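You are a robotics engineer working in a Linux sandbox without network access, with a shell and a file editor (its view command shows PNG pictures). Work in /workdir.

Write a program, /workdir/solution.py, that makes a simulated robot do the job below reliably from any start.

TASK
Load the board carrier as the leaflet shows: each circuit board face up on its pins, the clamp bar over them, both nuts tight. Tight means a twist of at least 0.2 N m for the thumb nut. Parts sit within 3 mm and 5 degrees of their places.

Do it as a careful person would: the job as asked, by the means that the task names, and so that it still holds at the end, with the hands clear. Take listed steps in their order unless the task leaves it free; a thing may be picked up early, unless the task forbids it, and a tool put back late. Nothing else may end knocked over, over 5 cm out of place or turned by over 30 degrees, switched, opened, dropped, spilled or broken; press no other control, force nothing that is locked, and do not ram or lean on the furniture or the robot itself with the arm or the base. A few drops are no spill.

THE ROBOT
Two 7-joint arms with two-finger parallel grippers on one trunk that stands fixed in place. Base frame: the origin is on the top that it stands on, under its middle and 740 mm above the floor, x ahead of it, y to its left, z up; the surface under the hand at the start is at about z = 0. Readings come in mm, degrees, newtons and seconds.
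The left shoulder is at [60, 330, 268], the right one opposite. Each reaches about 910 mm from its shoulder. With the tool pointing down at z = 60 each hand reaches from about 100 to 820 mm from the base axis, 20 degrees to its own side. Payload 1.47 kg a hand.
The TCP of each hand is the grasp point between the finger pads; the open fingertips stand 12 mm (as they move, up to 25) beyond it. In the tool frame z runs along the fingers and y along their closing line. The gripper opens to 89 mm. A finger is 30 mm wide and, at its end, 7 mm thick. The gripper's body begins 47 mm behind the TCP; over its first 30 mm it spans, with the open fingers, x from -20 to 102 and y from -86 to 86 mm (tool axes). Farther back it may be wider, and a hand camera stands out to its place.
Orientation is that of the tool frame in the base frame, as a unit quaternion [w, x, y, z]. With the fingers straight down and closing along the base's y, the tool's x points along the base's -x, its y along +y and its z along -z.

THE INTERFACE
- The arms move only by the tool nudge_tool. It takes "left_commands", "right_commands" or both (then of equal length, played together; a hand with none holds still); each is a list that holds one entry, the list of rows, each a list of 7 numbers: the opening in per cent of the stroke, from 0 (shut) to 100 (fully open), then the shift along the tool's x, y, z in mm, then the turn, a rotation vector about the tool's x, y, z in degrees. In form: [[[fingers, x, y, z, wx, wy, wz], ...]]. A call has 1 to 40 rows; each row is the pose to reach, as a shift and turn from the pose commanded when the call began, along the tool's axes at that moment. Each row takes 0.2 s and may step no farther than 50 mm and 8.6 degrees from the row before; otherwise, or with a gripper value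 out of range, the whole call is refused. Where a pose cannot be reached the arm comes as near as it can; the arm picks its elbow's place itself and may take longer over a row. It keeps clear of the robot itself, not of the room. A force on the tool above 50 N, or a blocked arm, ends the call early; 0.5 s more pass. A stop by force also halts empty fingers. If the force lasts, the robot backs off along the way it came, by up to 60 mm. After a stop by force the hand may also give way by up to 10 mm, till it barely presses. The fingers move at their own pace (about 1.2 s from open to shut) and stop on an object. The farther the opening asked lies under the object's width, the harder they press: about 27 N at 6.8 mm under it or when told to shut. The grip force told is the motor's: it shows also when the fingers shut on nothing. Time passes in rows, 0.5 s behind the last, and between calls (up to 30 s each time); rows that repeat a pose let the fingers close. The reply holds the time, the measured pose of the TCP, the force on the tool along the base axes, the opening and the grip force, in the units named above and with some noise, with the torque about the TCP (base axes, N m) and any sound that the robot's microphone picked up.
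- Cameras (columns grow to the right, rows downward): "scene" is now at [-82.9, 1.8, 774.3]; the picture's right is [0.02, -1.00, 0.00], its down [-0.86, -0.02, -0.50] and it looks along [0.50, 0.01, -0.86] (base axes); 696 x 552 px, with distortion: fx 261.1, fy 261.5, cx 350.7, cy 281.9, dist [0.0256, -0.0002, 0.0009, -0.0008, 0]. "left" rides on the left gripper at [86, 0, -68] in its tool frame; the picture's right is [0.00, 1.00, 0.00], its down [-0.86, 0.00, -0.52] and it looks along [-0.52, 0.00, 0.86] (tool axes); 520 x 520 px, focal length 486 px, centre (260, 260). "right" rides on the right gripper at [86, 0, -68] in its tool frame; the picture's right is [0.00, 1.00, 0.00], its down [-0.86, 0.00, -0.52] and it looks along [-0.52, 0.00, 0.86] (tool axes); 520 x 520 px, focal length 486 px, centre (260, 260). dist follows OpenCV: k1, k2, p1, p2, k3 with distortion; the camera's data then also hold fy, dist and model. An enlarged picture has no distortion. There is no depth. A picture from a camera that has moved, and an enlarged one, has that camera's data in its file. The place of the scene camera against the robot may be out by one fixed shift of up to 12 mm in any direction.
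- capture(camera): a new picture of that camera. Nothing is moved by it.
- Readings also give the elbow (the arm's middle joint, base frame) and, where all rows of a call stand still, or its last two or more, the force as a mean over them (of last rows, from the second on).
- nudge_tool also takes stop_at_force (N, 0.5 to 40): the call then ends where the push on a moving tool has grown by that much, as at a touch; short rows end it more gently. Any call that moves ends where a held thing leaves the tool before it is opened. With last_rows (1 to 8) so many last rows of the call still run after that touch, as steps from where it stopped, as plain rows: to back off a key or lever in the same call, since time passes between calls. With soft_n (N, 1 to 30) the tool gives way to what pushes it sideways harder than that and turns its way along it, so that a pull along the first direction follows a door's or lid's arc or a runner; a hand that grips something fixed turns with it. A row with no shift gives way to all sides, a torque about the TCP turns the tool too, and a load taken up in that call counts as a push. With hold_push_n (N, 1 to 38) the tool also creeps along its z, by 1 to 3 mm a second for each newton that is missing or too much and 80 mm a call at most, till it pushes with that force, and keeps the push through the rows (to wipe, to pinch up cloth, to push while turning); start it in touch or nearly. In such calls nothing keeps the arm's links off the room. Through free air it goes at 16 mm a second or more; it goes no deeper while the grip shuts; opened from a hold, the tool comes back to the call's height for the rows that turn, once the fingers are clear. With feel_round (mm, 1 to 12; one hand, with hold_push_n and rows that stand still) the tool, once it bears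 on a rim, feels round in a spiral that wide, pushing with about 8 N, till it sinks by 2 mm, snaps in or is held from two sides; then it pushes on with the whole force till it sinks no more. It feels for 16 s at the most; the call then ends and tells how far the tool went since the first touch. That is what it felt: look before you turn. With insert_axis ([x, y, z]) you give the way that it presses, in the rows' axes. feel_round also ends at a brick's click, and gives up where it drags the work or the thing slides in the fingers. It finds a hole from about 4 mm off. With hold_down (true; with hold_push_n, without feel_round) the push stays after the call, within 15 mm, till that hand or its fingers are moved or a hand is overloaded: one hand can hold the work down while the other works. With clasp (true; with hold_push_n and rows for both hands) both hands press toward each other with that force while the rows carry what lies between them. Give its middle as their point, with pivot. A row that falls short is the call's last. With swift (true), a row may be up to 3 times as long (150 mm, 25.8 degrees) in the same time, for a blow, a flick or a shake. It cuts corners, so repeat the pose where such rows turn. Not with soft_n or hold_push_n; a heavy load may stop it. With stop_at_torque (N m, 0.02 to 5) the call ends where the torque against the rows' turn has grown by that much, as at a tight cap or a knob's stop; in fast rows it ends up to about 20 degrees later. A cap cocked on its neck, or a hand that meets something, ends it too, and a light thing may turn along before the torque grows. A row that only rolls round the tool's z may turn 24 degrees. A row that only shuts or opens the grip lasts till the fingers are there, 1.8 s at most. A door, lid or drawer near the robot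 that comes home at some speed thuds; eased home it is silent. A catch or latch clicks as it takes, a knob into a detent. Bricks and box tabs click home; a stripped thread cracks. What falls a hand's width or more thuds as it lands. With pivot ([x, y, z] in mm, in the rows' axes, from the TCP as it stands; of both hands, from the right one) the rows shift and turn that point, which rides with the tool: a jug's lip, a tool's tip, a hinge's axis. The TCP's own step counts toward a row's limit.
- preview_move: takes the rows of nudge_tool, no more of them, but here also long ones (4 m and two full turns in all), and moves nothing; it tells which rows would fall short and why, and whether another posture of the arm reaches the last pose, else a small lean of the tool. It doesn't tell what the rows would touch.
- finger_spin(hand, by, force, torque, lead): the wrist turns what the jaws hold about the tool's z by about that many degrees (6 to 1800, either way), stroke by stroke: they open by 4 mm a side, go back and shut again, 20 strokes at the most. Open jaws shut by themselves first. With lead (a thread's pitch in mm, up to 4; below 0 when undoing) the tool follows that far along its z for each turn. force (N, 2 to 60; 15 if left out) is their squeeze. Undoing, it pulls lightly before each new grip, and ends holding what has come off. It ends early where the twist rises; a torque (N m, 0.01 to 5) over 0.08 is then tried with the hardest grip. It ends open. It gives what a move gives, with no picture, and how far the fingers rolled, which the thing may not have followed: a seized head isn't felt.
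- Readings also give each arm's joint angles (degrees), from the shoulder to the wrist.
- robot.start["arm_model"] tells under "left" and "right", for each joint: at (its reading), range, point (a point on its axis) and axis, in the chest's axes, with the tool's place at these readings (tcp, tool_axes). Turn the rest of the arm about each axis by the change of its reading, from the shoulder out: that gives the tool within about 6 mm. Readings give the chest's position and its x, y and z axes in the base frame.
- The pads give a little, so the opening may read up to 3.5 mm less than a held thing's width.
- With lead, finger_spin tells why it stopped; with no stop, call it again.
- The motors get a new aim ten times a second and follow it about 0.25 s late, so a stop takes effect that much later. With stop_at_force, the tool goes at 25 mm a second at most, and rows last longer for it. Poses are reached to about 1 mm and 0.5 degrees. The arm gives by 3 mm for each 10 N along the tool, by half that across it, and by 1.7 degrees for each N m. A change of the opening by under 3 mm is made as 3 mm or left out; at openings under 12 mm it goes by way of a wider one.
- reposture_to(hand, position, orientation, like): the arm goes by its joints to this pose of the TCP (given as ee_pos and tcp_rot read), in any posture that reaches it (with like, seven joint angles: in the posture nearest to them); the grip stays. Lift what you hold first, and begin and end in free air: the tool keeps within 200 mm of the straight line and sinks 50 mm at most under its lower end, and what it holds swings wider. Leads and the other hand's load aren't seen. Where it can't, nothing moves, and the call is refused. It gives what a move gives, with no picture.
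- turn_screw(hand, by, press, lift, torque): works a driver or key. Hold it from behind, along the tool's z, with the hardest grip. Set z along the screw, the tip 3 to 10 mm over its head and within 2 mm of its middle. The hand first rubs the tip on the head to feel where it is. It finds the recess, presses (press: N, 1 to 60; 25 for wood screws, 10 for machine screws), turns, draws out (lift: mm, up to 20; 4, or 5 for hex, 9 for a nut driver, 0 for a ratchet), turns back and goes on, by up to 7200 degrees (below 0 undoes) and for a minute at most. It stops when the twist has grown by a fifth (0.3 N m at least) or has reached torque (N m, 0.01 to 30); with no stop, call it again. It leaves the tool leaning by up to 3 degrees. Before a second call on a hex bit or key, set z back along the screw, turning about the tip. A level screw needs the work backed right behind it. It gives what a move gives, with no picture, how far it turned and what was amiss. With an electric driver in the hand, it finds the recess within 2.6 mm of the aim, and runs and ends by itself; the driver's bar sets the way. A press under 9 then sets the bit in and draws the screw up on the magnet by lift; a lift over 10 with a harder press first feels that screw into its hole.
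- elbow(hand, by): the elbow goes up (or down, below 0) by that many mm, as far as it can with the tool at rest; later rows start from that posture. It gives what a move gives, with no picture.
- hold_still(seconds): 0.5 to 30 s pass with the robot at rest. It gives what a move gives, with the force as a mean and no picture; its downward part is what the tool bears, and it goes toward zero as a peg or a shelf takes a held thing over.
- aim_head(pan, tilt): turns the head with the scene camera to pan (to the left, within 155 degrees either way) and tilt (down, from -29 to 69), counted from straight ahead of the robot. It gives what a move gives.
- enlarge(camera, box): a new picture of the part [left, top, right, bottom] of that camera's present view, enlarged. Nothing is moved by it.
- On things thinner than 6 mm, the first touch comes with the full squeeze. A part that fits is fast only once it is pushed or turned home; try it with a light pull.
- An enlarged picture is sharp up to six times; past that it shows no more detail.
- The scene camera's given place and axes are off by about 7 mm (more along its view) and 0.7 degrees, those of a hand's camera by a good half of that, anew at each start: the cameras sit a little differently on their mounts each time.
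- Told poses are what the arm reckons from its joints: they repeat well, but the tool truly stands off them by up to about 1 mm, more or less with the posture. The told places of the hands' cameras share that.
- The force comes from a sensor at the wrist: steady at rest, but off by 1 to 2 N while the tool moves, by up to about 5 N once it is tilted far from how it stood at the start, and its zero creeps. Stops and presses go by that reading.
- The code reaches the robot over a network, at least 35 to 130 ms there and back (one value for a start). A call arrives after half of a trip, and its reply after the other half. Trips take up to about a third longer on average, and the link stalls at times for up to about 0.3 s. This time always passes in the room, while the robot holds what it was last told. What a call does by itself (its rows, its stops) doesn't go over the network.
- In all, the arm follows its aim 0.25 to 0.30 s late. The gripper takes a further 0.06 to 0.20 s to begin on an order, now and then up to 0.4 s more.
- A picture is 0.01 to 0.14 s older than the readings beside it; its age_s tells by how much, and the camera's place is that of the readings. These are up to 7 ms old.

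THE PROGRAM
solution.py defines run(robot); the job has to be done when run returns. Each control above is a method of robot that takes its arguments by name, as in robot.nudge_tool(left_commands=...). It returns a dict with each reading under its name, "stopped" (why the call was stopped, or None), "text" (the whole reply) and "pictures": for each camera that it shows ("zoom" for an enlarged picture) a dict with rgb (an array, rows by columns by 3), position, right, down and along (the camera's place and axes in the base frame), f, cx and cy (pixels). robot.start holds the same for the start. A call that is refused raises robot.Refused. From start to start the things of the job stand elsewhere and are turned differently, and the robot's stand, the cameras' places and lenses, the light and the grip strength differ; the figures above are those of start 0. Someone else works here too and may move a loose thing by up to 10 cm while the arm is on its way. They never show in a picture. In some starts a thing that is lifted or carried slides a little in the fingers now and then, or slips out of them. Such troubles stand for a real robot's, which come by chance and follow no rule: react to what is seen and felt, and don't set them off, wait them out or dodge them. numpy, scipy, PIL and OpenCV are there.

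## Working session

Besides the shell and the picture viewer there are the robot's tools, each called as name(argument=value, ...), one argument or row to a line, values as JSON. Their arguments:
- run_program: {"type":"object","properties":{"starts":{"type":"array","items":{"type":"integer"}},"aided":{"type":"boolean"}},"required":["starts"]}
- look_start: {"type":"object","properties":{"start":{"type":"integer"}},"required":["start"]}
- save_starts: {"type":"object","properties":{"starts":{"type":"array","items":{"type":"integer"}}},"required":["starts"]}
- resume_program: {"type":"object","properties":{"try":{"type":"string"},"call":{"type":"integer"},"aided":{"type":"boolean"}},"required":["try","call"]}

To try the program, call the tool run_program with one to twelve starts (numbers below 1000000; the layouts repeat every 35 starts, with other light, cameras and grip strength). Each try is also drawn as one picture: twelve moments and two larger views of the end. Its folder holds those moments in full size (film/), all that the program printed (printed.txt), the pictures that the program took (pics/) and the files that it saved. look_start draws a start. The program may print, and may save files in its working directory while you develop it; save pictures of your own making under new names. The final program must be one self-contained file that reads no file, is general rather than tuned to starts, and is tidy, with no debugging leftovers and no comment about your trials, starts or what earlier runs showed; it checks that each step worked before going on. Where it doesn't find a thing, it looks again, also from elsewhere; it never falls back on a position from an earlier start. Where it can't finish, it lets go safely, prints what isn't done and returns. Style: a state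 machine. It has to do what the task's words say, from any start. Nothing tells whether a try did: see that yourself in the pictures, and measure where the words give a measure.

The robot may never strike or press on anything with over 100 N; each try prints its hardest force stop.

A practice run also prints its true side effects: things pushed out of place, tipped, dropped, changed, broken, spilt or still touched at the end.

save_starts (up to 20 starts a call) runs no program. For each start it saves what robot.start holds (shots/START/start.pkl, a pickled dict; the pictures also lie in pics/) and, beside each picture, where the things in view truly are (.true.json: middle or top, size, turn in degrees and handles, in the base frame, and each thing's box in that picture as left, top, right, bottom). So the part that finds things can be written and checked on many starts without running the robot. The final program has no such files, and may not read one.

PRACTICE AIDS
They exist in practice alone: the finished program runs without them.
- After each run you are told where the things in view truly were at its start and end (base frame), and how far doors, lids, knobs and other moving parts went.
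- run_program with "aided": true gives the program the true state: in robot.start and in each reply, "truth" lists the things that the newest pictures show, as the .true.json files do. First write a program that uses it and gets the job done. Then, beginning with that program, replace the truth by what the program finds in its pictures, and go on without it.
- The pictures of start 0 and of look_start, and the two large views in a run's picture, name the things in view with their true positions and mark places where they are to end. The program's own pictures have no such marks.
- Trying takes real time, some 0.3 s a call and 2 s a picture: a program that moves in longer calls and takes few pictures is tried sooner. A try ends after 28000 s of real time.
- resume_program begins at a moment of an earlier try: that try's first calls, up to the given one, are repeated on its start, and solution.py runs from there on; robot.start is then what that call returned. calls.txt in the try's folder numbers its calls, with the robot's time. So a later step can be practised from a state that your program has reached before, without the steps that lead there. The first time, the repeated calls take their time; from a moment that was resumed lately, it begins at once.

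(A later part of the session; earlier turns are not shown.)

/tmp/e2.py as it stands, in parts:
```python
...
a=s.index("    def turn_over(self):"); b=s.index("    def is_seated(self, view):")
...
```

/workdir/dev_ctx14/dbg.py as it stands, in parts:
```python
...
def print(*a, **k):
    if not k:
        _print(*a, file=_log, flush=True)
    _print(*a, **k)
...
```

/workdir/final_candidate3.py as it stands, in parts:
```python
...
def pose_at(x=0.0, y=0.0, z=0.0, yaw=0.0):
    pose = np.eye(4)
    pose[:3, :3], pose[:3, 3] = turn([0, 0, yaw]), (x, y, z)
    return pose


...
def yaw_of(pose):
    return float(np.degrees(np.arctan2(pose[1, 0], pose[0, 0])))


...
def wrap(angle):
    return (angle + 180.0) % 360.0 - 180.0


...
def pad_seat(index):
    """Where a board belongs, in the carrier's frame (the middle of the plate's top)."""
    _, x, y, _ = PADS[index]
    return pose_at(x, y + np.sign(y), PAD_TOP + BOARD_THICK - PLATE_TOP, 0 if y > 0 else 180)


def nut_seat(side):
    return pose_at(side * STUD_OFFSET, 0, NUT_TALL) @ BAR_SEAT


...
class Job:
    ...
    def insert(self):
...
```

run_program(
  starts=[464,481,499,477,482,457,461,463,466,470,475,484],
)

```text
start 464: the program ran to its end; ended at 678 s after 421 calls; force stops 0; side effects: none; picture: runs/060_start464/film.png
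truly, at the start (base frame, mm): board carrier middle [244.0, -58.0, 20.0], turned 170.0 degrees; narrow circuit board middle [347.0, 340.0, 16.0], turned -63.0 degrees; large circuit board middle [368.0, -267.0, 16.0], turned -90.0 degrees; small circuit board middle [262.0, 297.0, 16.0], turned -63.0 degrees; square circuit board middle [385.0, 265.0, 16.0], turned -63.0 degrees; square circuit board middle [464.0, -266.0, 16.0], turned 90.0 degrees; narrow circuit board middle [369.0, -351.0, 16.0], turned 90.0 degrees; large circuit board middle [299.0, 222.0, 16.0], turned 117.0 degrees; small circuit board middle [465.0, -350.0, 16.0], turned 90.0 degrees; clamp bar middle [514.0, 25.0, 6.0], turned -94.0 degrees; thumb nut middle [252.0, 123.0, 9.0], turned 137.0 degrees; thumb nut middle [267.0, -335.0, 9.0], turned -133.0 degrees; board rest middle [417.0, -309.0, 8.0], turned -90.0 degrees; board rest middle [323.0, 281.0, 8.0], turned -63.0 degrees; leaflet middle [669.0, -42.0, 133.0], turned -90.0 degrees
truly, at the end (base frame, mm): board carrier middle [244.0, -58.0, 20.0], turned 170.0 degrees; narrow circuit board middle [344.0, -121.0, 22.0], turned 170.0 degrees; large circuit board middle [275.0, -109.0, 22.0], turned 170.0 degrees; small circuit board middle [208.0, -86.0, 22.0], turned 170.0 degrees; square circuit board middle [138.0, -74.0, 22.0], turned 170.0 degrees; square circuit board middle [349.0, -43.0, 22.0], turned -10.0 degrees; narrow circuit board middle [282.0, -21.0, 22.0], turned -10.0 degrees; large circuit board middle [213.0, -9.0, 22.0], turned -10.0 degrees; small circuit board middle [142.0, -7.0, 22.0], turned -10.0 degrees; clamp bar middle [243.0, -59.0, 29.0], turned 170.0 degrees; thumb nut middle [100.0, -34.0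, 43.0], turned -175.0 degrees; thumb nut middle [387.0, -83.0, 44.0], turned -7.0 degrees
The carrier is loaded; the nuts took 0.44 and 0.39 N m.

start 481: the program ran to its end; ended at 1046 s after 629 calls; force stops 0; side effects: none; picture: runs/060_start481/film.png
truly, at the start (base frame, mm): board carrier middle [254.0, -35.0, 20.0], turned -168.0 degrees; narrow circuit board middle [344.0, 242.0, 16.0], turned -101.0 degrees; large circuit board middle [269.0, -229.0, 16.0], turned -97.0 degrees; small circuit board middle [250.0, 260.0, 16.0], turned -101.0 degrees; square circuit board middle [328.0, 159.0, 16.0], turned -101.0 degrees; square circuit board middle [364.0, -240.0, 16.0], turned 83.0 degrees; narrow circuit board middle [259.0, -312.0, 16.0], turned 83.0 degrees; large circuit board middle [234.0, 178.0, 16.0], turned 79.0 degrees; small circuit board middle [355.0, -324.0, 16.0], turned 83.0 degrees; clamp bar middle [490.0, 39.0, 6.0], turned 101.0 degrees; thumb nut middle [475.0, 258.0, 9.0], turned -164.0 degrees; board rest middle [312.0, -276.0, 8.0], turned -97.0 degrees; board rest middle [289.0, 210.0, 8.0], turned -101.0 degrees; leaflet middle [663.0, 54.0, 133.0], turned -91.0 degrees
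truly, at the end (base frame, mm): board carrier middle [254.0, -36.0, 20.0], turned -168.0 degrees; narrow circuit board middle [370.0, -57.0, 22.0], turned -168.0 degrees; large circuit board middle [301.0, -71.0, 22.0], turned -168.0 degrees; small circuit board middle [230.0, -74.0, 22.0], turned -168.0 degrees; square circuit board middle [161.0, -89.0, 22.0], turned -168.0 degrees; square circuit board middle [346.0, 17.0, 22.0], turned 12.0 degrees; narrow circuit board middle [275.0, 13.0, 22.0], turned 12.0 degrees; large circuit board middle [207.0, 0.0, 22.0], turned 11.0 degrees; small circuit board middle [140.0, -26.0, 22.0], turned 11.0 degrees; clamp bar middle [254.0, -36.0, 29.0], turned -168.0 degrees; thumb nut middle [397.0, -6.0, 43.0], turned -123.0 degrees; thumb nut middle [111.0, -65.0, 43.0], turned -152.0 degrees
The carrier is loaded; the nuts took 0.38 and 0.42 N m.

start 499: the program ran to its end; ended at 719 s after 455 calls; force stops 0; side effects: none; picture: runs/060_start499/film.png
truly, at the start (base frame, mm): board carrier middle [244.0, -58.0, 20.0], turned 170.0 degrees; narrow circuit board middle [347.0, 340.0, 16.0], turned -63.0 degrees; large circuit board middle [368.0, -267.0, 16.0], turned -90.0 degrees; small circuit board middle [262.0, 297.0, 16.0], turned -63.0 degrees; square circuit board middle [385.0, 265.0, 16.0], turned -63.0 degrees; square circuit board middle [464.0, -266.0, 16.0], turned 90.0 degrees; narrow circuit board middle [369.0, -351.0, 16.0], turned 90.0 degrees; large circuit board middle [299.0, 222.0, 16.0], turned 117.0 degrees; small circuit board middle [465.0, -350.0, 16.0], turned 90.0 degrees; clamp bar middle [514.0, 25.0, 6.0], turned -94.0 degrees; thumb nut middle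 [252.0, 123.0, 9.0], turned 137.0 degrees; thumb nut middle [267.0, -335.0, 9.0], turned -133.0 degrees; board rest middle [417.0, -309.0, 8.0], turned -90.0 degrees; leaflet middle [669.0, -42.0, 133.0], turned -90.0 degrees; board rest middle [323.0, 281.0, 8.0], turned -63.0 degrees
truly, at the end (base frame, mm): board carrier middle [244.0, -58.0, 20.0], turned 170.0 degrees; narrow circuit board middle [344.0, -120.0, 22.0], turned 170.0 degrees; large circuit board middle [275.0, -108.0, 22.0], turned 170.0 degrees; small circuit board middle [207.0, -85.0, 22.0], turned 170.0 degrees; square circuit board middle [139.0, -74.0, 22.0], turned 170.0 degrees; square circuit board middle [349.0, -43.0, 22.0], turned -10.0 degrees; narrow circuit board middle [282.0, -20.0, 22.0], turned -10.0 degrees; large circuit board middle [213.0, -8.0, 22.0], turned -10.0 degrees; small circuit board middle [142.0, -7.0, 22.0], turned -10.0 degrees; clamp bar middle [244.0, -58.0, 29.0], turned 170.0 degrees; thumb nut middle [100.0, -33.0, 43.0], turned -164.0 degrees; thumb nut middle [388.0, -83.0, 43.0], turned -23.0 degrees
carry: the right arm finds no way
wind: there is no room to turn the second nut
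wind: there is no room to turn the second nut
The carrier is loaded; the nuts took 0.42 and 0.33 N m.

start 477: the program ran to its end; ended at 688 s after 421 calls; force stops 0; side effects: none; picture: runs/060_start477/film.png
truly, at the start (base frame, mm): board carrier middle [246.0, -35.0, 20.0], turned 143.0 degrees; narrow circuit board middle [409.0, 287.0, 16.0], turned -90.0 degrees; large circuit board middle [245.0, -286.0, 16.0], turned -96.0 degrees; small circuit board middle [313.0, 287.0, 16.0], turned -90.0 degrees; square circuit board middle [409.0, 203.0, 16.0], turned -90.0 degrees; square circuit board middle [340.0, -296.0, 16.0], turned 84.0 degrees; narrow circuit board middle [236.0, -370.0, 16.0], turned 84.0 degrees; large circuit board middle [313.0, 203.0, 16.0], turned 90.0 degrees; small circuit board middle [332.0, -379.0, 16.0], turned 84.0 degrees; clamp bar middle [465.0, -31.0, 6.0], turned -88.0 degrees; thumb nut middle [353.0, 393.0, 9.0], turned 180.0 degrees; thumb nut middle [516.0, -248.0, 9.0], turned -174.0 degrees; leaflet middle [630.0, 56.0, 133.0], turned -96.0 degrees; board rest middle [361.0, 245.0, 8.0], turned -90.0 degrees; board rest middle [288.0, -333.0, 8.0], turned -96.0 degrees
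truly, at the end (base frame, mm): board carrier middle [246.0, -35.0, 20.0], turned 143.0 degrees; narrow circuit board middle [305.0, -136.0, 22.0], turned 143.0 degrees; large circuit board middle [250.0, -94.0, 22.0], turned 143.0 degrees; small circuit board middle [201.0, -43.0, 22.0], turned 143.0 degrees; square circuit board middle [145.0, 0.0, 22.0], turned 142.0 degrees; square circuit board middle [346.0, -70.0, 22.0], turned -37.0 degrees; narrow circuit board middle [297.0, -19.0, 22.0], turned -37.0 degrees; large circuit board middle [241.0, 23.0, 22.0], turned -37.0 degrees; small circuit board middle [179.0, 57.0, 22.0], turned -37.0 degrees; clamp bar middle [246.0, -35.0, 28.0], turned -37.0 degrees; thumb nut middle [129.0, 53.0, 43.0], turned 123.0 degrees; thumb nut middle [362.0, -124.0, 43.0], turned -80.0 degrees
The carrier is loaded; the nuts took 0.36 and 0.35 N m.

start 482: the program ran to its end; ended at 720 s after 417 calls; force stops 0; side effects: none; picture: runs/060_start482/film.png
truly, at the start (base frame, mm): board carrier middle [273.0, 43.0, 20.0], turned -8.0 degrees; narrow circuit board middle [394.0, 442.0, 16.0], turned -87.0 degrees; large circuit board middle [316.0, -171.0, 16.0], turned -105.0 degrees; small circuit board middle [298.0, 437.0, 16.0], turned -87.0 degrees; square circuit board middle [399.0, 358.0, 16.0], turned -87.0 degrees; square circuit board middle [409.0, -196.0, 16.0], turned 75.0 degrees; narrow circuit board middle [295.0, -253.0, 16.0], turned 75.0 degrees; large circuit board middle [303.0, 353.0, 16.0], turned 93.0 degrees; small circuit board middle [388.0, -277.0, 16.0], turned 75.0 degrees; clamp bar middle [476.0, 75.0, 6.0], turned -90.0 degrees; thumb nut middle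 [273.0, 254.0, 9.0], turned 142.0 degrees; thumb nut middle [183.0, -159.0, 9.0], turned -24.0 degrees; board rest middle [352.0, -224.0, 8.0], turned -105.0 degrees; board rest middle [349.0, 398.0, 8.0], turned -87.0 degrees; leaflet middle [638.0, -55.0, 133.0], turned -83.0 degrees
truly, at the end (base frame, mm): board carrier middle [273.0, 43.0, 20.0], turned -8.0 degrees; narrow circuit board middle [172.0, 103.0, 22.0], turned -8.0 degrees; large circuit board middle [241.0, 93.0, 22.0], turned -8.0 degrees; small circuit board middle [309.0, 72.0, 22.0], turned -8.0 degrees; square circuit board middle [378.0, 62.0, 22.0], turned -8.0 degrees; square circuit board middle [169.0, 25.0, 22.0], turned 172.0 degrees; narrow circuit board middle [236.0, 4.0, 22.0], turned 172.0 degrees; large circuit board middle [305.0, -6.0, 22.0], turned 172.0 degrees; small circuit board middle [377.0, -5.0, 22.0], turned 172.0 degrees; clamp bar middle [273.0, 44.0, 28.0], turned 172.0 degrees; thumb nut middle [418.0, 22.0, 43.0], turned 12.0 degrees; thumb nut middle [129.0, 64.0, 43.0], turned 64.0 degrees
grasp: the second nut has been moved
approach: the second nut isn't where it was
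The carrier is loaded; the nuts took 0.42 and 0.27 N m.

start 457: the program ran to its end; ended at 613 s after 373 calls; force stops 0; side effects: none; picture: runs/060_start457/film.png
truly, at the start (base frame, mm): board carrier middle [292.0, -9.0, 20.0], turned -92.0 degrees; narrow circuit board middle [332.0, 302.0, 16.0], turned -90.0 degrees; large circuit board middle [186.0, -331.0, 16.0], turned -59.0 degrees; small circuit board middle [236.0, 302.0, 16.0], turned -90.0 degrees; square circuit board middle [332.0, 218.0, 16.0], turned -90.0 degrees; square circuit board middle [269.0, -282.0, 16.0], turned 121.0 degrees; narrow circuit board middle [229.0, -403.0, 16.0], turned 121.0 degrees; large circuit board middle [236.0, 218.0, 16.0], turned 90.0 degrees; small circuit board middle [312.0, -354.0, 16.0], turned 121.0 degrees; clamp bar middle [472.0, -97.0, 6.0], turned 89.0 degrees; thumb nut middle [348.0, 413.0, 9.0], turned 153.0 degrees; thumb nut middle [441.0, -294.0, 9.0], turned 113.0 degrees; leaflet middle [615.0, -39.0, 133.0], turned -91.0 degrees; board rest middle [284.0, 260.0, 8.0], turned -90.0 degrees; board rest middle [249.0, -343.0, 8.0], turned -59.0 degrees
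truly, at the end (base frame, mm): board carrier middle [292.0, -9.0, 20.0], turned -92.0 degrees; narrow circuit board middle [339.0, 98.0, 22.0], turned -92.0 degrees; large circuit board middle [337.0, 28.0, 22.0], turned -92.0 degrees; small circuit board middle [324.0, -41.0, 22.0], turned -92.0 degrees; square circuit board middle [322.0, -111.0, 22.0], turned -92.0 degrees; square circuit board middle [262.0, 93.0, 22.0], turned 88.0 degrees; narrow circuit board middle [249.0, 23.0, 22.0], turned 88.0 degrees; large circuit board middle [247.0, -47.0, 22.0], turned 88.0 degrees; small circuit board middle [255.0, -117.0, 22.0], turned 88.0 degrees; clamp bar middle [292.0, -9.0, 29.0], turned 88.0 degrees; thumb nut middle [296.0, 137.0, 44.0], turned -162.0 degrees; thumb nut middle [287.0, -155.0, 43.0], turned 177.0 degrees
The carrier is loaded; the nuts took 0.35 and 0.34 N m.

start 461: the program ran to its end; ended at 712 s after 437 calls; force stops 0; side effects: none; picture: runs/060_start461/film.png
truly, at the start (base frame, mm): board carrier middle [263.0, 35.0, 20.0], turned 146.0 degrees; narrow circuit board middle [410.0, 352.0, 16.0], turned -112.0 degrees; large circuit board middle [276.0, -205.0, 16.0], turned -94.0 degrees; small circuit board middle [321.0, 389.0, 16.0], turned -112.0 degrees; square circuit board middle [378.0, 275.0, 16.0], turned -112.0 degrees; square circuit board middle [371.0, -212.0, 16.0], turned 86.0 degrees; narrow circuit board middle [269.0, -288.0, 16.0], turned 86.0 degrees; large circuit board middle [289.0, 311.0, 16.0], turned 68.0 degrees; small circuit board middle [365.0, -296.0, 16.0], turned 86.0 degrees; clamp bar middle [489.0, -78.0, 6.0], turned 87.0 degrees; thumb nut middle [134.0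, 236.0, 9.0], turned -3.0 degrees; thumb nut middle [291.0, -395.0, 9.0], turned 40.0 degrees; board rest middle [320.0, -250.0, 8.0], turned -94.0 degrees; board rest middle [349.0, 332.0, 8.0], turned -112.0 degrees; leaflet middle [636.0, 28.0, 133.0], turned -90.0 degrees
truly, at the end (base frame, mm): board carrier middle [263.0, 35.0, 20.0], turned 146.0 degrees; narrow circuit board middle [329.0, -62.0, 22.0], turned 146.0 degrees; large circuit board middle [270.0, -23.0, 22.0], turned 146.0 degrees; small circuit board middle [218.0, 25.0, 22.0], turned 146.0 degrees; square circuit board middle [160.0, 64.0, 22.0], turned 146.0 degrees; square circuit board middle [365.0, 6.0, 22.0], turned -34.0 degrees; narrow circuit board middle [313.0, 54.0, 22.0], turned -34.0 degrees; large circuit board middle [255.0, 93.0, 22.0], turned -34.0 degrees; small circuit board middle [190.0, 124.0, 22.0], turned -34.0 degrees; clamp bar middle [262.0, 35.0, 29.0], turned 146.0 degrees; thumb nut middle [141.0, 117.0, 43.0], turned 147.0 degrees; thumb nut middle [384.0, -46.0, 43.0], turned -145.0 degrees
grasp: the clamp bar has been moved
approach: the clamp bar isn't where it was
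grasp: the first nut has been moved
grasp: the first nut has been moved
The carrier is loaded; the nuts took 0.50 and 0.40 N m.

start 463: the program ran to its end; ended at 792 s after 466 calls; force stops 0; side effects: none; picture: runs/060_start463/film.png
truly, at the start (base frame, mm): board carrier middle [285.0, 35.0, 20.0], turned -97.0 degrees; narrow circuit board middle [308.0, 400.0, 16.0], turned -87.0 degrees; large circuit board middle [211.0, -215.0, 16.0], turned -92.0 degrees; small circuit board middle [212.0, 395.0, 16.0], turned -87.0 degrees; square circuit board middle [312.0, 317.0, 16.0], turned -87.0 degrees; square circuit board middle [307.0, -219.0, 16.0], turned 88.0 degrees; narrow circuit board middle [208.0, -299.0, 16.0], turned 88.0 degrees; large circuit board middle [217.0, 311.0, 16.0], turned 93.0 degrees; small circuit board middle [304.0, -303.0, 16.0], turned 88.0 degrees; clamp bar middle [431.0, 64.0, 6.0], turned -88.0 degrees; thumb nut middle [492.0, 301.0, 9.0], turned 147.0 degrees; thumb nut middle [431.0, -185.0, 9.0], turned 1.0 degrees; leaflet middle [586.0, 12.0, 133.0], turned -87.0 degrees; board rest middle [262.0, 356.0, 8.0], turned -87.0 degrees; board rest middle [257.0, -259.0, 8.0], turned -92.0 degrees
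truly, at the end (base frame, mm): board carrier middle [285.0, 35.0, 20.0], turned -97.0 degrees; narrow circuit board middle [342.0, 138.0, 22.0], turned -97.0 degrees; large circuit board middle [334.0, 69.0, 22.0], turned -97.0 degrees; small circuit board middle [315.0, 0.0, 22.0], turned -96.0 degrees; square circuit board middle [307.0, -69.0, 22.0], turned -97.0 degrees; square circuit board middle [265.0, 139.0, 22.0], turned 83.0 degrees; narrow circuit board middle [246.0, 70.0, 22.0], turned 84.0 degrees; large circuit board middle [238.0, 1.0, 22.0], turned 83.0 degrees; small circuit board middle [240.0, -70.0, 22.0], turned 83.0 degrees; clamp bar middle [286.0, 34.0, 28.0], turned -97.0 degrees; thumb nut middle [302.0, 180.0, 43.0], turned -12.0 degrees; thumb nut middle [269.0, -110.0, 43.0], turned 75.0 degrees
carry: the right arm was stopped: stopped (right hand): the held thing left the tool; the commanded pose is now the measured one
carry: the left arm was stopped: stopped (left hand): the held thing left the tool; the commanded pose is now the measured one
turn_over: the left arm was stopped: stopped (left hand): the held thing left the tool; the commanded pose is now the measured one
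The carrier is loaded; the nuts took 0.52 and 0.47 N m.

start 466: the program ran to its end; ended at 675 s after 421 calls; force stops 0; side effects: none; picture: runs/060_start466/film.png
truly, at the start (base frame, mm): board carrier middle [296.0, 80.0, 20.0], turned -86.0 degrees; narrow circuit board middle [405.0, 399.0, 16.0], turned -86.0 degrees; large circuit board middle [348.0, -218.0, 16.0], turned -69.0 degrees; small circuit board middle [309.0, 392.0, 16.0], turned -86.0 degrees; square circuit board middle [411.0, 315.0, 16.0], turned -86.0 degrees; square circuit board middle [437.0, -183.0, 16.0], turned 111.0 degrees; narrow circuit board middle [378.0, -296.0, 16.0], turned 111.0 degrees; large circuit board middle [316.0, 308.0, 16.0], turned 94.0 degrees; small circuit board middle [468.0, -261.0, 16.0], turned 111.0 degrees; clamp bar middle [495.0, 86.0, 6.0], turned -81.0 degrees; thumb nut middle [336.0, 501.0, 9.0], turned -63.0 degrees; thumb nut middle [153.0, -248.0, 9.0], turned -84.0 degrees; board rest middle [360.0, 354.0, 8.0], turned -86.0 degrees; board rest middle [408.0, -240.0, 8.0], turned -69.0 degrees; leaflet middle [659.0, 162.0, 133.0], turned -93.0 degrees
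truly, at the end (base frame, mm): board carrier middle [296.0, 80.0, 20.0], turned -86.0 degrees; narrow circuit board middle [332.0, 192.0, 22.0], turned -86.0 degrees; large circuit board middle [337.0, 122.0, 22.0], turned -86.0 degrees; small circuit board middle [331.0, 51.0, 22.0], turned -86.0 degrees; square circuit board middle [336.0, -19.0, 22.0], turned -86.0 degrees; square circuit board middle [256.0, 178.0, 22.0], turned 94.0 degrees; narrow circuit board middle [250.0, 107.0, 22.0], turned 94.0 degrees; large circuit board middle [255.0, 38.0, 22.0], turned 94.0 degrees; small circuit board middle [271.0, -31.0, 22.0], turned 94.0 degrees; clamp bar middle [296.0, 80.0, 28.0], turned -86.0 degrees; thumb nut middle [285.0, 225.0, 43.0], turned -74.0 degrees; thumb nut middle [306.0, -66.0, 43.0], turned 0.0 degrees; leaflet middle [659.0, 162.0, 133.0], turned -93.0 degrees
approach: the first nut isn't where it was
The carrier is loaded; the nuts took 0.38 and 0.39 N m.

start 470: the program ran to its end; ended at 666 s after 393 calls; force stops 0; side effects: none; picture: runs/060_start470/film.png
truly, at the start (base frame, mm): board carrier middle [248.0, -21.0, 20.0], turned 55.0 degrees; narrow circuit board middle [341.0, 347.0, 16.0], turned -84.0 degrees; large circuit board middle [321.0, -268.0, 16.0], turned -94.0 degrees; small circuit board middle [245.0, 337.0, 16.0], turned -84.0 degrees; square circuit board middle [349.0, 263.0, 16.0], turned -84.0 degrees; square circuit board middle [417.0, -274.0, 16.0], turned 86.0 degrees; narrow circuit board middle [316.0, -352.0, 16.0], turned 86.0 degrees; large circuit board middle [254.0, 254.0, 16.0], turned 96.0 degrees; small circuit board middle [412.0, -358.0, 16.0], turned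 86.0 degrees; clamp bar middle [457.0, -21.0, 6.0], turned -90.0 degrees; thumb nut middle [522.0, -64.0, 9.0], turned -180.0 degrees; thumb nut middle [526.0, -304.0, 9.0], turned -41.0 degrees; board rest middle [367.0, -313.0, 8.0], turned -94.0 degrees; board rest middle [297.0, 300.0, 8.0], turned -84.0 degrees; leaflet middle [658.0, -19.0, 133.0], turned -88.0 degrees
truly, at the end (base frame, mm): board carrier middle [247.0, -21.0, 20.0], turned 55.0 degrees; narrow circuit board middle [149.0, -85.0, 22.0], turned 55.0 degrees; large circuit board middle [189.0, -28.0, 22.0], turned 55.0 degrees; small circuit board middle [238.0, 24.0, 22.0], turned 55.0 degrees; square circuit board middle [278.0, 81.0, 22.0], turned 55.0 degrees; square circuit board middle [216.0, -122.0, 22.0], turned -125.0 degrees; narrow circuit board middle [266.0, -71.0, 22.0], turned -125.0 degrees; large circuit board middle [306.0, -14.0, 22.0], turned -125.0 degrees; small circuit board middle [337.0, 50.0, 22.0], turned -125.0 degrees; clamp bar middle [247.0, -21.0, 28.0], turned -125.0 degrees; thumb nut middle [331.0, 99.0, 43.0], turned -111.0 degrees; thumb nut middle [164.0, -140.0, 43.0], turned 33.0 degrees
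The carrier is loaded; the nuts took 0.54 and 0.42 N m.

start 475: the program ran to its end; ended at 645 s after 377 calls; force stops 0; side effects: none; picture: runs/060_start475/film.png
truly, at the start (base frame, mm): board carrier middle [320.0, -24.0, 20.0], turned -90.0 degrees; narrow circuit board middle [274.0, 338.0, 16.0], turned -72.0 degrees; large circuit board middle [209.0, -308.0, 16.0], turned -87.0 degrees; small circuit board middle [183.0, 308.0, 16.0], turned -72.0 degrees; square circuit board middle [300.0, 258.0, 16.0], turned -72.0 degrees; square circuit board middle [304.0, -303.0, 16.0], turned 93.0 degrees; narrow circuit board middle [213.0, -392.0, 16.0], turned 93.0 degrees; large circuit board middle [209.0, 228.0, 16.0], turned 108.0 degrees; small circuit board middle [309.0, -387.0, 16.0], turned 93.0 degrees; clamp bar middle [484.0, -34.0, 6.0], turned -99.0 degrees; thumb nut middle [437.0, 305.0, 9.0], turned 62.0 degrees; thumb nut middle [442.0, -381.0, 9.0], turned -41.0 degrees; board rest middle [259.0, -347.0, 8.0], turned -87.0 degrees; leaflet middle [651.0, -21.0, 133.0], turned -94.0 degrees; board rest middle [241.0, 283.0, 8.0], turned -72.0 degrees
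truly, at the end (base frame, mm): board carrier middle [320.0, -24.0, 20.0], turned -90.0 degrees; narrow circuit board middle [363.0, 85.0, 22.0], turned -90.0 degrees; large circuit board middle [364.0, 15.0, 22.0], turned -90.0 degrees; small circuit board middle [353.0, -55.0, 22.0], turned -89.0 degrees; square circuit board middle [354.0, -125.0, 22.0], turned -90.0 degrees; square circuit board middle [286.0, 77.0, 22.0], turned 90.0 degrees; narrow circuit board middle [276.0, 6.0, 22.0], turned 90.0 degrees; large circuit board middle [276.0, -63.0, 22.0], turned 90.0 degrees; small circuit board middle [288.0, -133.0, 22.0], turned 90.0 degrees; clamp bar middle [320.0, -24.0, 29.0], turned -90.0 degrees; thumb nut middle [319.0, 122.0, 43.0], turned 123.0 degrees; thumb nut middle [321.0, -170.0, 43.0], turned 34.0 degrees
The carrier is loaded; the nuts took 0.45 and 0.35 N m.

start 484: the program ran to its end; ended at 706 s after 424 calls; force stops 0; side effects: none; picture: runs/060_start484/film.png
truly, at the start (base frame, mm): board carrier middle [203.0, -30.0, 20.0], turned 73.0 degrees; narrow circuit board middle [376.0, 341.0, 16.0], turned -78.0 degrees; large circuit board middle [308.0, -290.0, 16.0], turned -113.0 degrees; small circuit board middle [282.0, 321.0, 16.0], turned -78.0 degrees; square circuit board middle [394.0, 259.0, 16.0], turned -78.0 degrees; square circuit board middle [396.0, -327.0, 16.0], turned 67.0 degrees; narrow circuit board middle [275.0, -368.0, 16.0], turned 67.0 degrees; large circuit board middle [300.0, 239.0, 16.0], turned 102.0 degrees; small circuit board middle [364.0, -405.0, 16.0], turned 67.0 degrees; clamp bar middle [428.0, -7.0, 6.0], turned -79.0 degrees; thumb nut middle [536.0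, -69.0, 9.0], turned -68.0 degrees; thumb nut middle [512.0, -210.0, 9.0], turned -63.0 degrees; board rest middle [336.0, -347.0, 8.0], turned -113.0 degrees; board rest middle [338.0, 290.0, 8.0], turned -78.0 degrees; leaflet middle [667.0, -9.0, 133.0], turned -90.0 degrees
truly, at the end (base frame, mm): board carrier middle [203.0, -30.0, 20.0], turned 73.0 degrees; narrow circuit board middle [129.0, -121.0, 22.0], turned 73.0 degrees; large circuit board middle [150.0, -54.0, 22.0], turned 73.0 degrees; small circuit board middle [181.0, 9.0, 22.0], turned 73.0 degrees; square circuit board middle [202.0, 76.0, 22.0], turned 72.0 degrees; square circuit board middle [205.0, -136.0, 22.0], turned -107.0 degrees; narrow circuit board middle [236.0, -73.0, 22.0], turned -107.0 degrees; large circuit board middle [257.0, -6.0, 22.0], turned -107.0 degrees; small circuit board middle [267.0, 64.0, 22.0], turned -107.0 degrees; clamp bar middle [203.0, -29.0, 29.0], turned -107.0 degrees; thumb nut middle [247.0, 109.0, 43.0], turned -18.0 degrees; thumb nut middle [160.0, -169.0, 44.0], turned 58.0 degrees
The carrier is loaded; the nuts took 0.40 and 0.37 N m.
```

View /workdir/runs/060_start499/film.png

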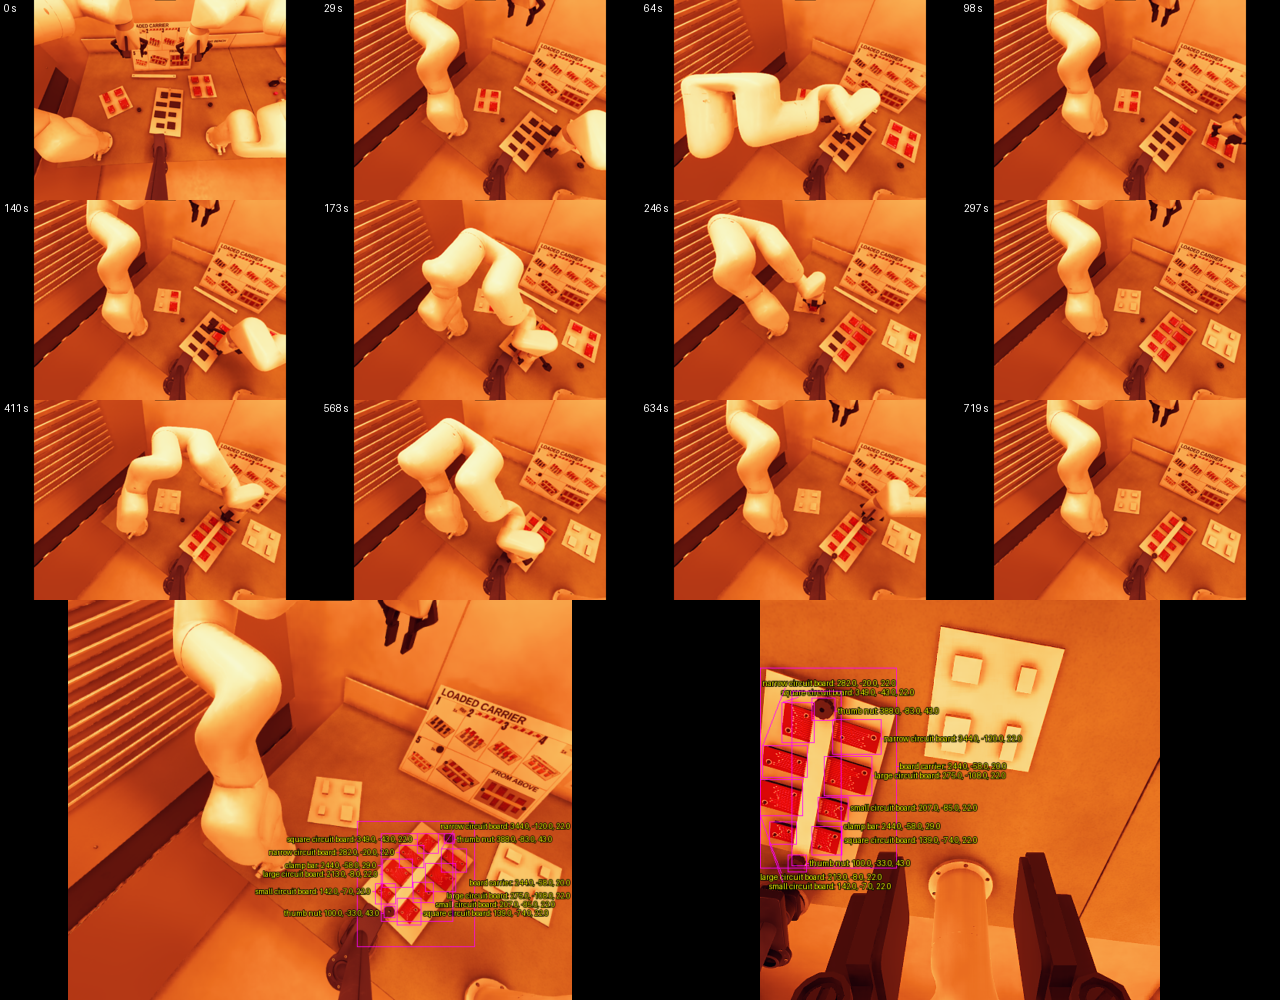

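View /workdir/runs/060_start463/film.png

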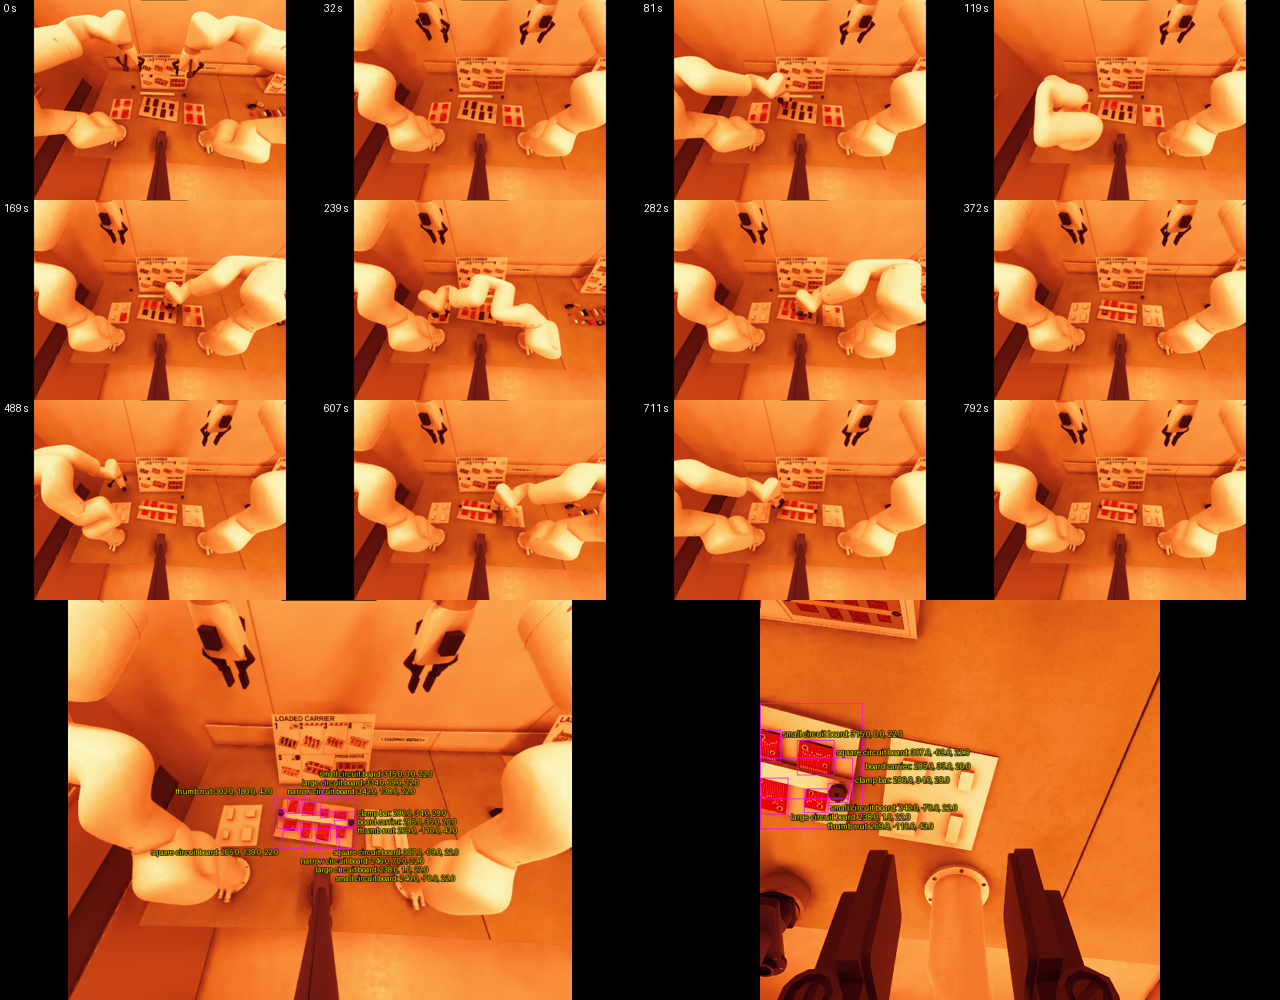

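```bash
cd /workdir; ls runs/060_start499; cat runs/060_start499/printed.txt; ls dev; grep -n "^PADS" -A8 solution.py; grep -n "def pad_seat" -A12 solution.py; grep -n "def nut_seat" -A4 solution.py; grep -n "^BAR_SEAT" solution.py
```

```text
calls.txt
film
film.png
pics
printed.txt
solution.py
carry: the right arm finds no way
wind: there is no room to turn the second nut
wind: there is no room to turn the second nut
The carrier is loaded; the nuts took 0.42 and 0.33 N m.
_resume.py
ba.pkl
ba.py
ba2.py
build.py
dbg.py
ed.py
k0.py
kin.py
lg.sh
lib0.py
lint.py
load.py
mont.py
nutset.sh
off.py
ortho.py
p1.py
p2.py
p3.py
p4.py
reg.py
resume.py
resumes.py
sum.sh
t.py
t2.py
t_418.py
t_429.py
t_base.py
t_cal.py
t_dark.py
t_dry.py
t_flip.py
t_grip.py
t_joint.py
t_joint2.py
t_kin.py
t_margin.py
t_model.py
t_nut.py
t_nut2.py
t_nuteval.py
t_nutfeat.py
t_nutset.py
t_over.py
t_pan.py
t_reach.py
t_rest.py
t_ride.py
t_scene.py
t_scores.py
t_sight.py
t_slips.py
t_survey.py
t_tilt.py
t_tip.py
t_wide.py
t_wind.py
vm.py
x1.py
x10.py
x11.py
x12.py
x13.py
x2.py
x21.py
x22.py
x23.py
x24.py
x3.py
x4.py
x5.py
x6.py
x7.py
x8.py
x9.py
104:PADS = [('narrow', -109, 43, 1), ('large', -39, 43, -1), ('small', 31, 32, 1), ('square', 101, 32, 1),
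105-        ('square', -101, -32, -1), ('narrow', -31, -43, -1), ('large', 39, -43, 1), ('small', 109, -32, -1)]
106-
107-# An edge sample is a row: place, outward direction, +1 if the outside is brighter, height of the
108-# side wall under it, colour channel, widest search that can't mistake it, least contrast.
109-GREEN, REDNESS, RED = range(3)
110-PLACE, OUTWARD, SIGN, WALL, CHANNEL, LIMIT, CONTRAST = slice(0, 3), slice(3, 5), 5, 6, 7, 8, 9
111-
112-
252:def pad_seat(index):
253-    """Where a board belongs, in the carrier's frame (the middle of the plate's top)."""
254-    _, x, y, _ = PADS[index]
255-    return pose_at(x, y + np.sign(y), PAD_TOP + BOARD_THICK - PLATE_TOP, 0 if y > 0 else 180)
256-
257-
258-def nut_seat(side):
259-    return pose_at(side * STUD_OFFSET, 0, NUT_TALL) @ BAR_SEAT
260-
261-
262-def carrier_shape(loaded=()):
263-    """The carrier as it looks with boards on these pads. Once it is full, the bar may hide its middle."""
264-    full = len(loaded) == len(PADS)
258:def nut_seat(side):
259-    return pose_at(side * STUD_OFFSET, 0, NUT_TALL) @ BAR_SEAT
260-
261-
262-def carrier_shape(loaded=()):
249:BAR_SEAT = pose_at(z=PAD_TOP + BOARD_THICK + BAR_THICK - PLATE_TOP)
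```

```bash
cd /workdir; cat > dev/m060.py <<'E'
import sys; sys.path.insert(0,'/workdir')
import numpy as np, solution as S
D={464:[(244,-58,170),(344,-121,170),(275,-109,170),(208,-86,170),(138,-74,170),(349,-43,-10),(282,-21,-10),(213,-9,-10),(142,-7,-10),(243,-59,170),(100,-34,0),(387,-83,0)],
481:[(254,-36,-168),(370,-57,-168),(301,-71,-168),(230,-74,-168),(161,-89,-168),(346,17,12),(275,13,12),(207,0,11),(140,-26,11),(254,-36,-168),(397,-6,0),(111,-65,0)],
499:[(244,-58,170),(344,-120,170),(275,-108,170),(207,-85,170),(139,-74,170),(349,-43,-10),(282,-20,-10),(213,-8,-10),(142,-7,-10),(244,-58,170),(100,-33,0),(388,-83,0)],
477:[(246,-35,143),(305,-136,143),(250,-94,143),(201,-43,143),(145,0,142),(346,-70,-37),(297,-19,-37),(241,23,-37),(179,57,-37),(246,-35,-37),(129,53,0),(362,-124,0)],
482:[(273,43,-8),(172,103,-8),(241,93,-8),(309,72,-8),(378,62,-8),(169,25,172),(236,4,172),(305,-6,172),(377,-5,172),(273,44,172),(418,22,0),(129,64,0)],
457:[(292,-9,-92),(339,98,-92),(337,28,-92),(324,-41,-92),(322,-111,-92),(262,93,88),(249,23,88),(247,-47,88),(255,-117,88),(292,-9,88),(296,137,0),(287,-155,0)],
461:[(263,35,146),(329,-62,146),(270,-23,146),(218,25,146),(160,64,146),(365,6,-34),(313,54,-34),(255,93,-34),(190,124,-34),(262,35,146),(141,117,0),(384,-46,0)],
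463:[(285,35,-97),(342,138,-97),(334,69,-97),(315,0,-96),(307,-69,-97),(265,139,83),(246,70,84),(238,1,83),(240,-70,83),(286,34,-97),(302,180,0),(269,-110,0)],
466:[(296,80,-86),(332,192,-86),(337,122,-86),(331,51,-86),(336,-19,-86),(256,178,94),(250,107,94),(255,38,94),(271,-31,94),(296,80,-86),(285,225,0),(306,-66,0)],
470:[(247,-21,55),(149,-85,55),(189,-28,55),(238,24,55),(278,81,55),(216,-122,-125),(266,-71,-125),(306,-14,-125),(337,50,-125),(247,-21,-125),(331,99,0),(164,-140,0)],
475:[(320,-24,-90),(363,85,-90),(364,15,-90),(353,-55,-89),(354,-125,-90),(286,77,90),(276,6,90),(276,-63,90),(288,-133,90),(320,-24,-90),(319,122,0),(321,-170,0)],
484:[(203,-30,73),(129,-121,73),(150,-54,73),(181,9,73),(202,76,72),(205,-136,-107),(236,-73,-107),(257,-6,-107),(267,64,-107),(203,-29,-107),(247,109,0),(160,-169,0)]}
for n,v in D.items():
    C=S.pose_at(v[0][0],v[0][1],0,v[0][2]); e=[];a=[]
    for i in range(8):
        s=C@S.pad_seat(i); e.append(np.hypot(*(s[:2,3]-v[1+i][:2]))); a.append(abs(S.wrap(S.yaw_of(s)-v[1+i][2])))
    bar=np.hypot(*(C[:2,3]-v[9][:2]))
    nut=[min(np.hypot(*((C@S.nut_seat(k))[:2,3]-p[:2])) for k in(-1,1)) for p in v[10:]]
    print(n,'boards max %.1f mm %.0f deg; bar %.1f; nuts %.1f %.1f'%(max(e),max(a),bar,*nut))
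E
python dev/m060.py; grep -n "" runs/060_start499/calls.txt | sed -n '330,400p' | cut -c1-170
```

```text
464 boards max 1.3 mm 0 deg; bar 1.4; nuts 1.4 0.9
481 boards max 1.1 mm 1 deg; bar 0.0; nuts 0.4 1.4
499 boards max 1.1 mm 0 deg; bar 0.0; nuts 0.4 0.4
477 boards max 1.6 mm 1 deg; bar 0.0; nuts 0.4 1.3
482 boards max 1.5 mm 0 deg; bar 1.0; nuts 0.8 0.9
457 boards max 0.9 mm 0 deg; bar 0.0; nuts 1.1 0.1
461 boards max 1.3 mm 0 deg; bar 1.0; nuts 1.0 0.6
463 boards max 1.6 mm 1 deg; bar 1.4; nuts 0.8 1.8
466 boards max 0.9 mm 0 deg; bar 0.0; nuts 1.0 0.4
470 boards max 1.0 mm 0 deg; bar 0.0; nuts 0.5 1.0
475 boards max 1.0 mm 1 deg; bar 0.0; nuts 1.0 1.0
484 boards max 1.1 mm 1 deg; bar 1.0; nuts 1.5 0.7
330:330 553.9 s nudge_tool
331:331 555.3 s nudge_tool
332:332 556.9 s nudge_tool
333:333 558.1 s nudge_tool
334:334 559.5 s nudge_tool
335:335 560.8 s nudge_tool
336:336 562.4 s nudge_tool
337:337 563.6 s nudge_tool
338:338 565.0 s nudge_tool
339:339 566.2 s nudge_tool
340:340 567.8 s nudge_tool
341:341 569.0 s nudge_tool
342:342 570.6 s nudge_tool
343:343 571.8 s nudge_tool
344:344 573.4 s nudge_tool
345:345 574.6 s nudge_tool
346:346 576.2 s nudge_tool
347:347 577.5 s nudge_tool
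348:348 579.0 s nudge_tool
349:349 580.5 s nudge_tool
350:350 581.9 s nudge_tool
351:351 583.3 s nudge_tool
352:352 585.3 s nudge_tool
353:353 587.1 s nudge_tool
354:354 588.7 s nudge_tool
355:355 590.1 s nudge_tool
356:356 591.7 s nudge_tool
357:357 593.3 s nudge_tool
358:358 594.7 s nudge_tool
359:359 596.4 s nudge_tool
360:360 599.9 s reposture_to
361:361 601.0 s hold_still
362:362 601.0 s capture
363:363 604.5 s nudge_tool
364:364 606.9 s nudge_tool
365:365 606.9 s capture
366:366 608.7 s nudge_tool
367:367 610.7 s nudge_tool
368:368 612.2 s nudge_tool
369:369 614.6 s nudge_tool
370:370 616.2 s nudge_tool
371:371 617.3 s nudge_tool
372:372 618.5 s nudge_tool
373:373 620.1 s nudge_tool
374:374 621.5 s nudge_tool
375:375 621.5 s capture
376:376 623.2 s nudge_tool
377:377 626.0 s reposture_to
378:378 629.3 s reposture_to
379:379 630.4 s hold_still
380:380 630.4 s capture
381:381 633.6 s nudge_tool
382:382 636.0 s nudge_tool
383:383 636.0 s capture
384:384 637.6 s nudge_tool
385:385 638.8 s nudge_tool
386:386 640.0 s nudge_tool
387:387 641.2 s nudge_tool
388:388 642.4 s nudge_tool
389:389 643.7 s nudge_tool
390:390 647.7 s nudge_tool
391:391 649.3 s nudge_tool
392:392 650.9 s nudge_tool
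393:393 654.5 s nudge_tool
394:394 656.3 s nudge_tool
395:395 657.1 s nudge_tool
396:396 658.4 s nudge_tool
397:397 659.6 s nudge_tool
398:398 660.8 s nudge_tool
399:399 662.0 s nudge_tool
400:400 663.2 s nudge_tool
```

```bash
cd /workdir; cmp solution.py final_candidate3.py && echo same; sed -n 1,40p solution.py; grep -n "open(\|dbg\|truth\|pickle\|imwrite\|np.load\|np.save\|TODO\|time.sleep" solution.py; echo ---; grep -n "#" solution.py | cut -c1-150; echo ---; grep -n "print(" solution.py; awk 'length>120' solution.py | wc -l
```

```text
same
"""Load the board carrier: eight circuit boards on their pins, the clamp bar, two thumb nuts.

Things are found by matching edge models to the pictures. The scene camera gives the overview;
the hand cameras, calibrated on the carrier, guide each grasp and each fit. Arm postures are
planned against a sphere model of the robot, the leaflet and the cabinet beside the bench.
Lengths are in mm, angles in degrees, and poses are 4 x 4 matrices.
"""
from copy import copy
from dataclasses import dataclass, replace
from enum import Enum, auto
from itertools import islice, product
from operator import itemgetter

import cv2
import numpy as np
from scipy.ndimage import map_coordinates, maximum_filter
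from scipy.optimize import linear_sum_assignment
from scipy.spatial.transform import Rotation


# ---------------------------------------------------------------- poses

def turn(vector):
    """The rotation matrix of a rotation vector."""
    return cv2.Rodrigues(np.radians(np.asarray(vector, float)))[0]


def pose_at(x=0.0, y=0.0, z=0.0, yaw=0.0):
    pose = np.eye(4)
    pose[:3, :3], pose[:3, 3] = turn([0, 0, yaw]), (x, y, z)
    return pose


def turned(vector):
    pose = np.eye(4)
    pose[:3, :3] = turn(vector)
    return pose


def inverse(pose):
---
21:# ---------------------------------------------------------------- poses
89:# ---------------------------------------------------------------- the things of the job
93:PAD_INSET, REST_INSET = (8, 2), (12, 16)    # by how much a pad and a block of a rest are smaller than their board
96:NUT_LEAN = 58.0     # of a nut that rests on the rims of its collar and its head
102:# The leaflet's steps 2 and 3: kind of board, middle of its pad on the carrier, and the side of its
103:# rest (1 on the left, -1 on the right).
107:# An edge sample is a row: place, outward direction, +1 if the outside is brighter, height of the
108:# side wall under it, colour channel, widest search that can't mistake it, least contrast.
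176:    period: float = 360.0       # it looks the same after this turn; 0 if round
177:    grain: float = 1.5          # mm a pixel at which it is searched for
178:    doubts: tuple = (0,)        # turns by which a search may be out
179:    rolls: tuple = (0,)         # about its x, by which it may lie askew
199:        self.body = pose_at(z=-HEAD_RADIUS) @ turned([0, -angle, 0]) @ pose_at(z=HEAD_TALL / 2)     # the nut's frame
223:        if 0.6 < facing < 0.93:     # seen straight through, the hole is bright
291:# ---------------------------------------------------------------- seeing
293:# How far a fit may take a thing from where it is expected: shift and turn along its level axes.
298:MOUNT = (4, 4, 4, 0.4, 0.4, 0.4)                # how far off a hand's camera may sit
299:WOBBLE = (0.15, 0.15, 0.15, 0.03, 0.03, 0.03)   # and how much its told pose may be out besides
300:BAND = 2.0                                      # how far to each side of an edge it is hidden
301:BLEED = np.array([0.35, -0.35, 0.35])   # pixels by which light spreads over an edge, by channel
446:    score: float    # the share of the edges in view that lie where they should
447:    seen: float     # the share of all edges that are in view
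456:    if isinstance(shape, LyingNut):     # its edges alone look like those of any shadow
602:# ---------------------------------------------------------------- the arms and the room
607:NARROW_ROOM = 480.0     # how far to the left the arms go as long as the bench's edge isn't known
609:STUD_ROOM = 54.0        # what a hand needs round a stud to turn its nut freely
610:PANS = (3, 20, -20, 35, -35)    # of the head, in the order of preference
758:        self.fingers, self.aim = 100.0, self.pose   # as last commanded
760:        self.mount = np.eye(4)          # the camera's mounting error
761:        self.load = np.zeros((0, 4))    # balls round what is held, in the tool's frame
993:# ---------------------------------------------------------------- the job
998:    tops: tuple             # heights at which its top may be found, the usual one first
999:    lying: tuple            # the spread of a fit when it lies free
1000:    good: float             # the score from which it is believed to be seen
1001:    fair: float             # and from which it is believed to be still there
1002:    yaws: dict              # of the hand against the part, and what each costs
1003:    depth: float            # of the fingertips under its top
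1004:    floor: float            # the deepest that the corner of a leaning fingertip may go
1005:    least: float            # the least bite that holds it
1006:    leans: tuple = (0, 15, -15, 28, -28)    # of the hand, the best first; above 0 its camera rises
1007:    shifts: tuple = (0,)    # of the fingertips from its middle, along the tool's x
1008:    aside: float = 0.0      # how far along the tool's x the camera looks at it from
1009:    entry: float = 0.0      # how far over its seat it meets the pins or studs
1010:    gripped: tuple = ANYHOW     # the spread of a fit when it is held in the usual grip
1011:    flip: tuple = ()        # if it lies the wrong way: the roll and the lean of the hand that tip it over
1012:    handicap: float = 0.0   # by how much it must outscore the other ways of lying
1043:LOWERING_ROOM = 3.5         # the least room that is planned for where a part is lowered by feel
1044:PLAY = 9.0                  # by how much the fingers open wider than the part, and are told to shut narrower
1045:# Points in a finger, from its opening of PLAY to its grip: across it, outward, and from its tip.
1048:PRESSES = [(0, 0), (25, 0), (55, -8), (70, -8)]    # leans and shifts of a hand that draws a part along
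1049:HELD = 0.52                 # the score from which a part that is felt between the fingers is also seen there
1050:SEATED = 2.8                # how far over its seat a part may stop
1051:BAR_THREADED = 7.5          # lower than this the bar is on both studs, and slides down once it is let go
1053:         (1.6, 0, 0), (-1.6, 0, 0), (0, 1.6, 0), (0, -1.6, 0)]     # shifts and turns to try where it catches
1055:SNUG, FIRM, AMPLE, TIGHT = 0.1, 0.23, 0.32, 0.45    # N m
1056:TWO_LOBES = 110.0           # degrees
1057:PATIENCE = 12               # setbacks in a row
1058:MOST_TRIES = 30             # of going for one part
1064:    way: tuple          # the hand's yaw, lean and shift
1065:    pose: np.ndarray    # of the tool, in the part's frame
1066:    width: float        # 0 for shut fingertips that press on its top
1067:    endwise: bool       # a board is held by its ends
1068:    grounded: bool      # the fingertips meet something before their full depth
1081:    seat: np.ndarray            # in the carrier's frame
1082:    side: int = 0               # where it waits: 1 on the left, -1 on the right
1083:    home: np.ndarray = None     # where it was first seen
1084:    place: np.ndarray = None    # where it was last known to be
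1085:    form: str = None            # its kind, and how it lies there unless that is the right way up
1089:    twist: float = 0.0          # that a nut took when it was last turned home
1114:        # A fingertip's corner catches a low edge; its rounded end rides up over it.
1187:        self.misses = []        # kinds and places where a close look found no such part
1188:        self.unsearched = []    # spots that the hunt for the part has yet to look at
1189:        self.tried = []         # the ways in which the part has been gone for, and where
1191:        self.free_twist = 0.0   # what the torque sensor reads with open fingers
1223:    # ------------------------------------------------------------ finding
1372:        if part in self.boards:     # it may lie on top of the others
1383:            if part not in self.boards or form == part.kind:    # by its outline, a board's back looks like a pad
1393:            astray = max(-depths.max(), np.percentile(depths, 80))      # afloat, or sunk in the ground
1438:    # ------------------------------------------------------------ taking
1564:        arm.move(raised(middle, 8), 1)      # as far as the robot's own body lets it
1578:            arm.move(raised(arm.aim, -2))   # so that the tips stay down as they close
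1615:    # ------------------------------------------------------------ fitting
1619:        arm, least = self.arm, LOWERING_ROOM - 2    # the hold is never quite the planned one
1676:        # Held by its ends, a board stops with a finger on its pad, and slides down its pins by itself.
1764:    # ------------------------------------------------------------ the nuts
1814:            # A nut that is run down alone levers the bar off the other stud.
1825:    # ------------------------------------------------------------ when something goes wrong
---
1199:                print(f'{step}: {setback}')
1869:                print(f'finish: {setback}')
1873:        print('Not done: ' + '; '.join(undone) if undone else f'The carrier is loaded; the nuts took {twists} N m.')
0
```

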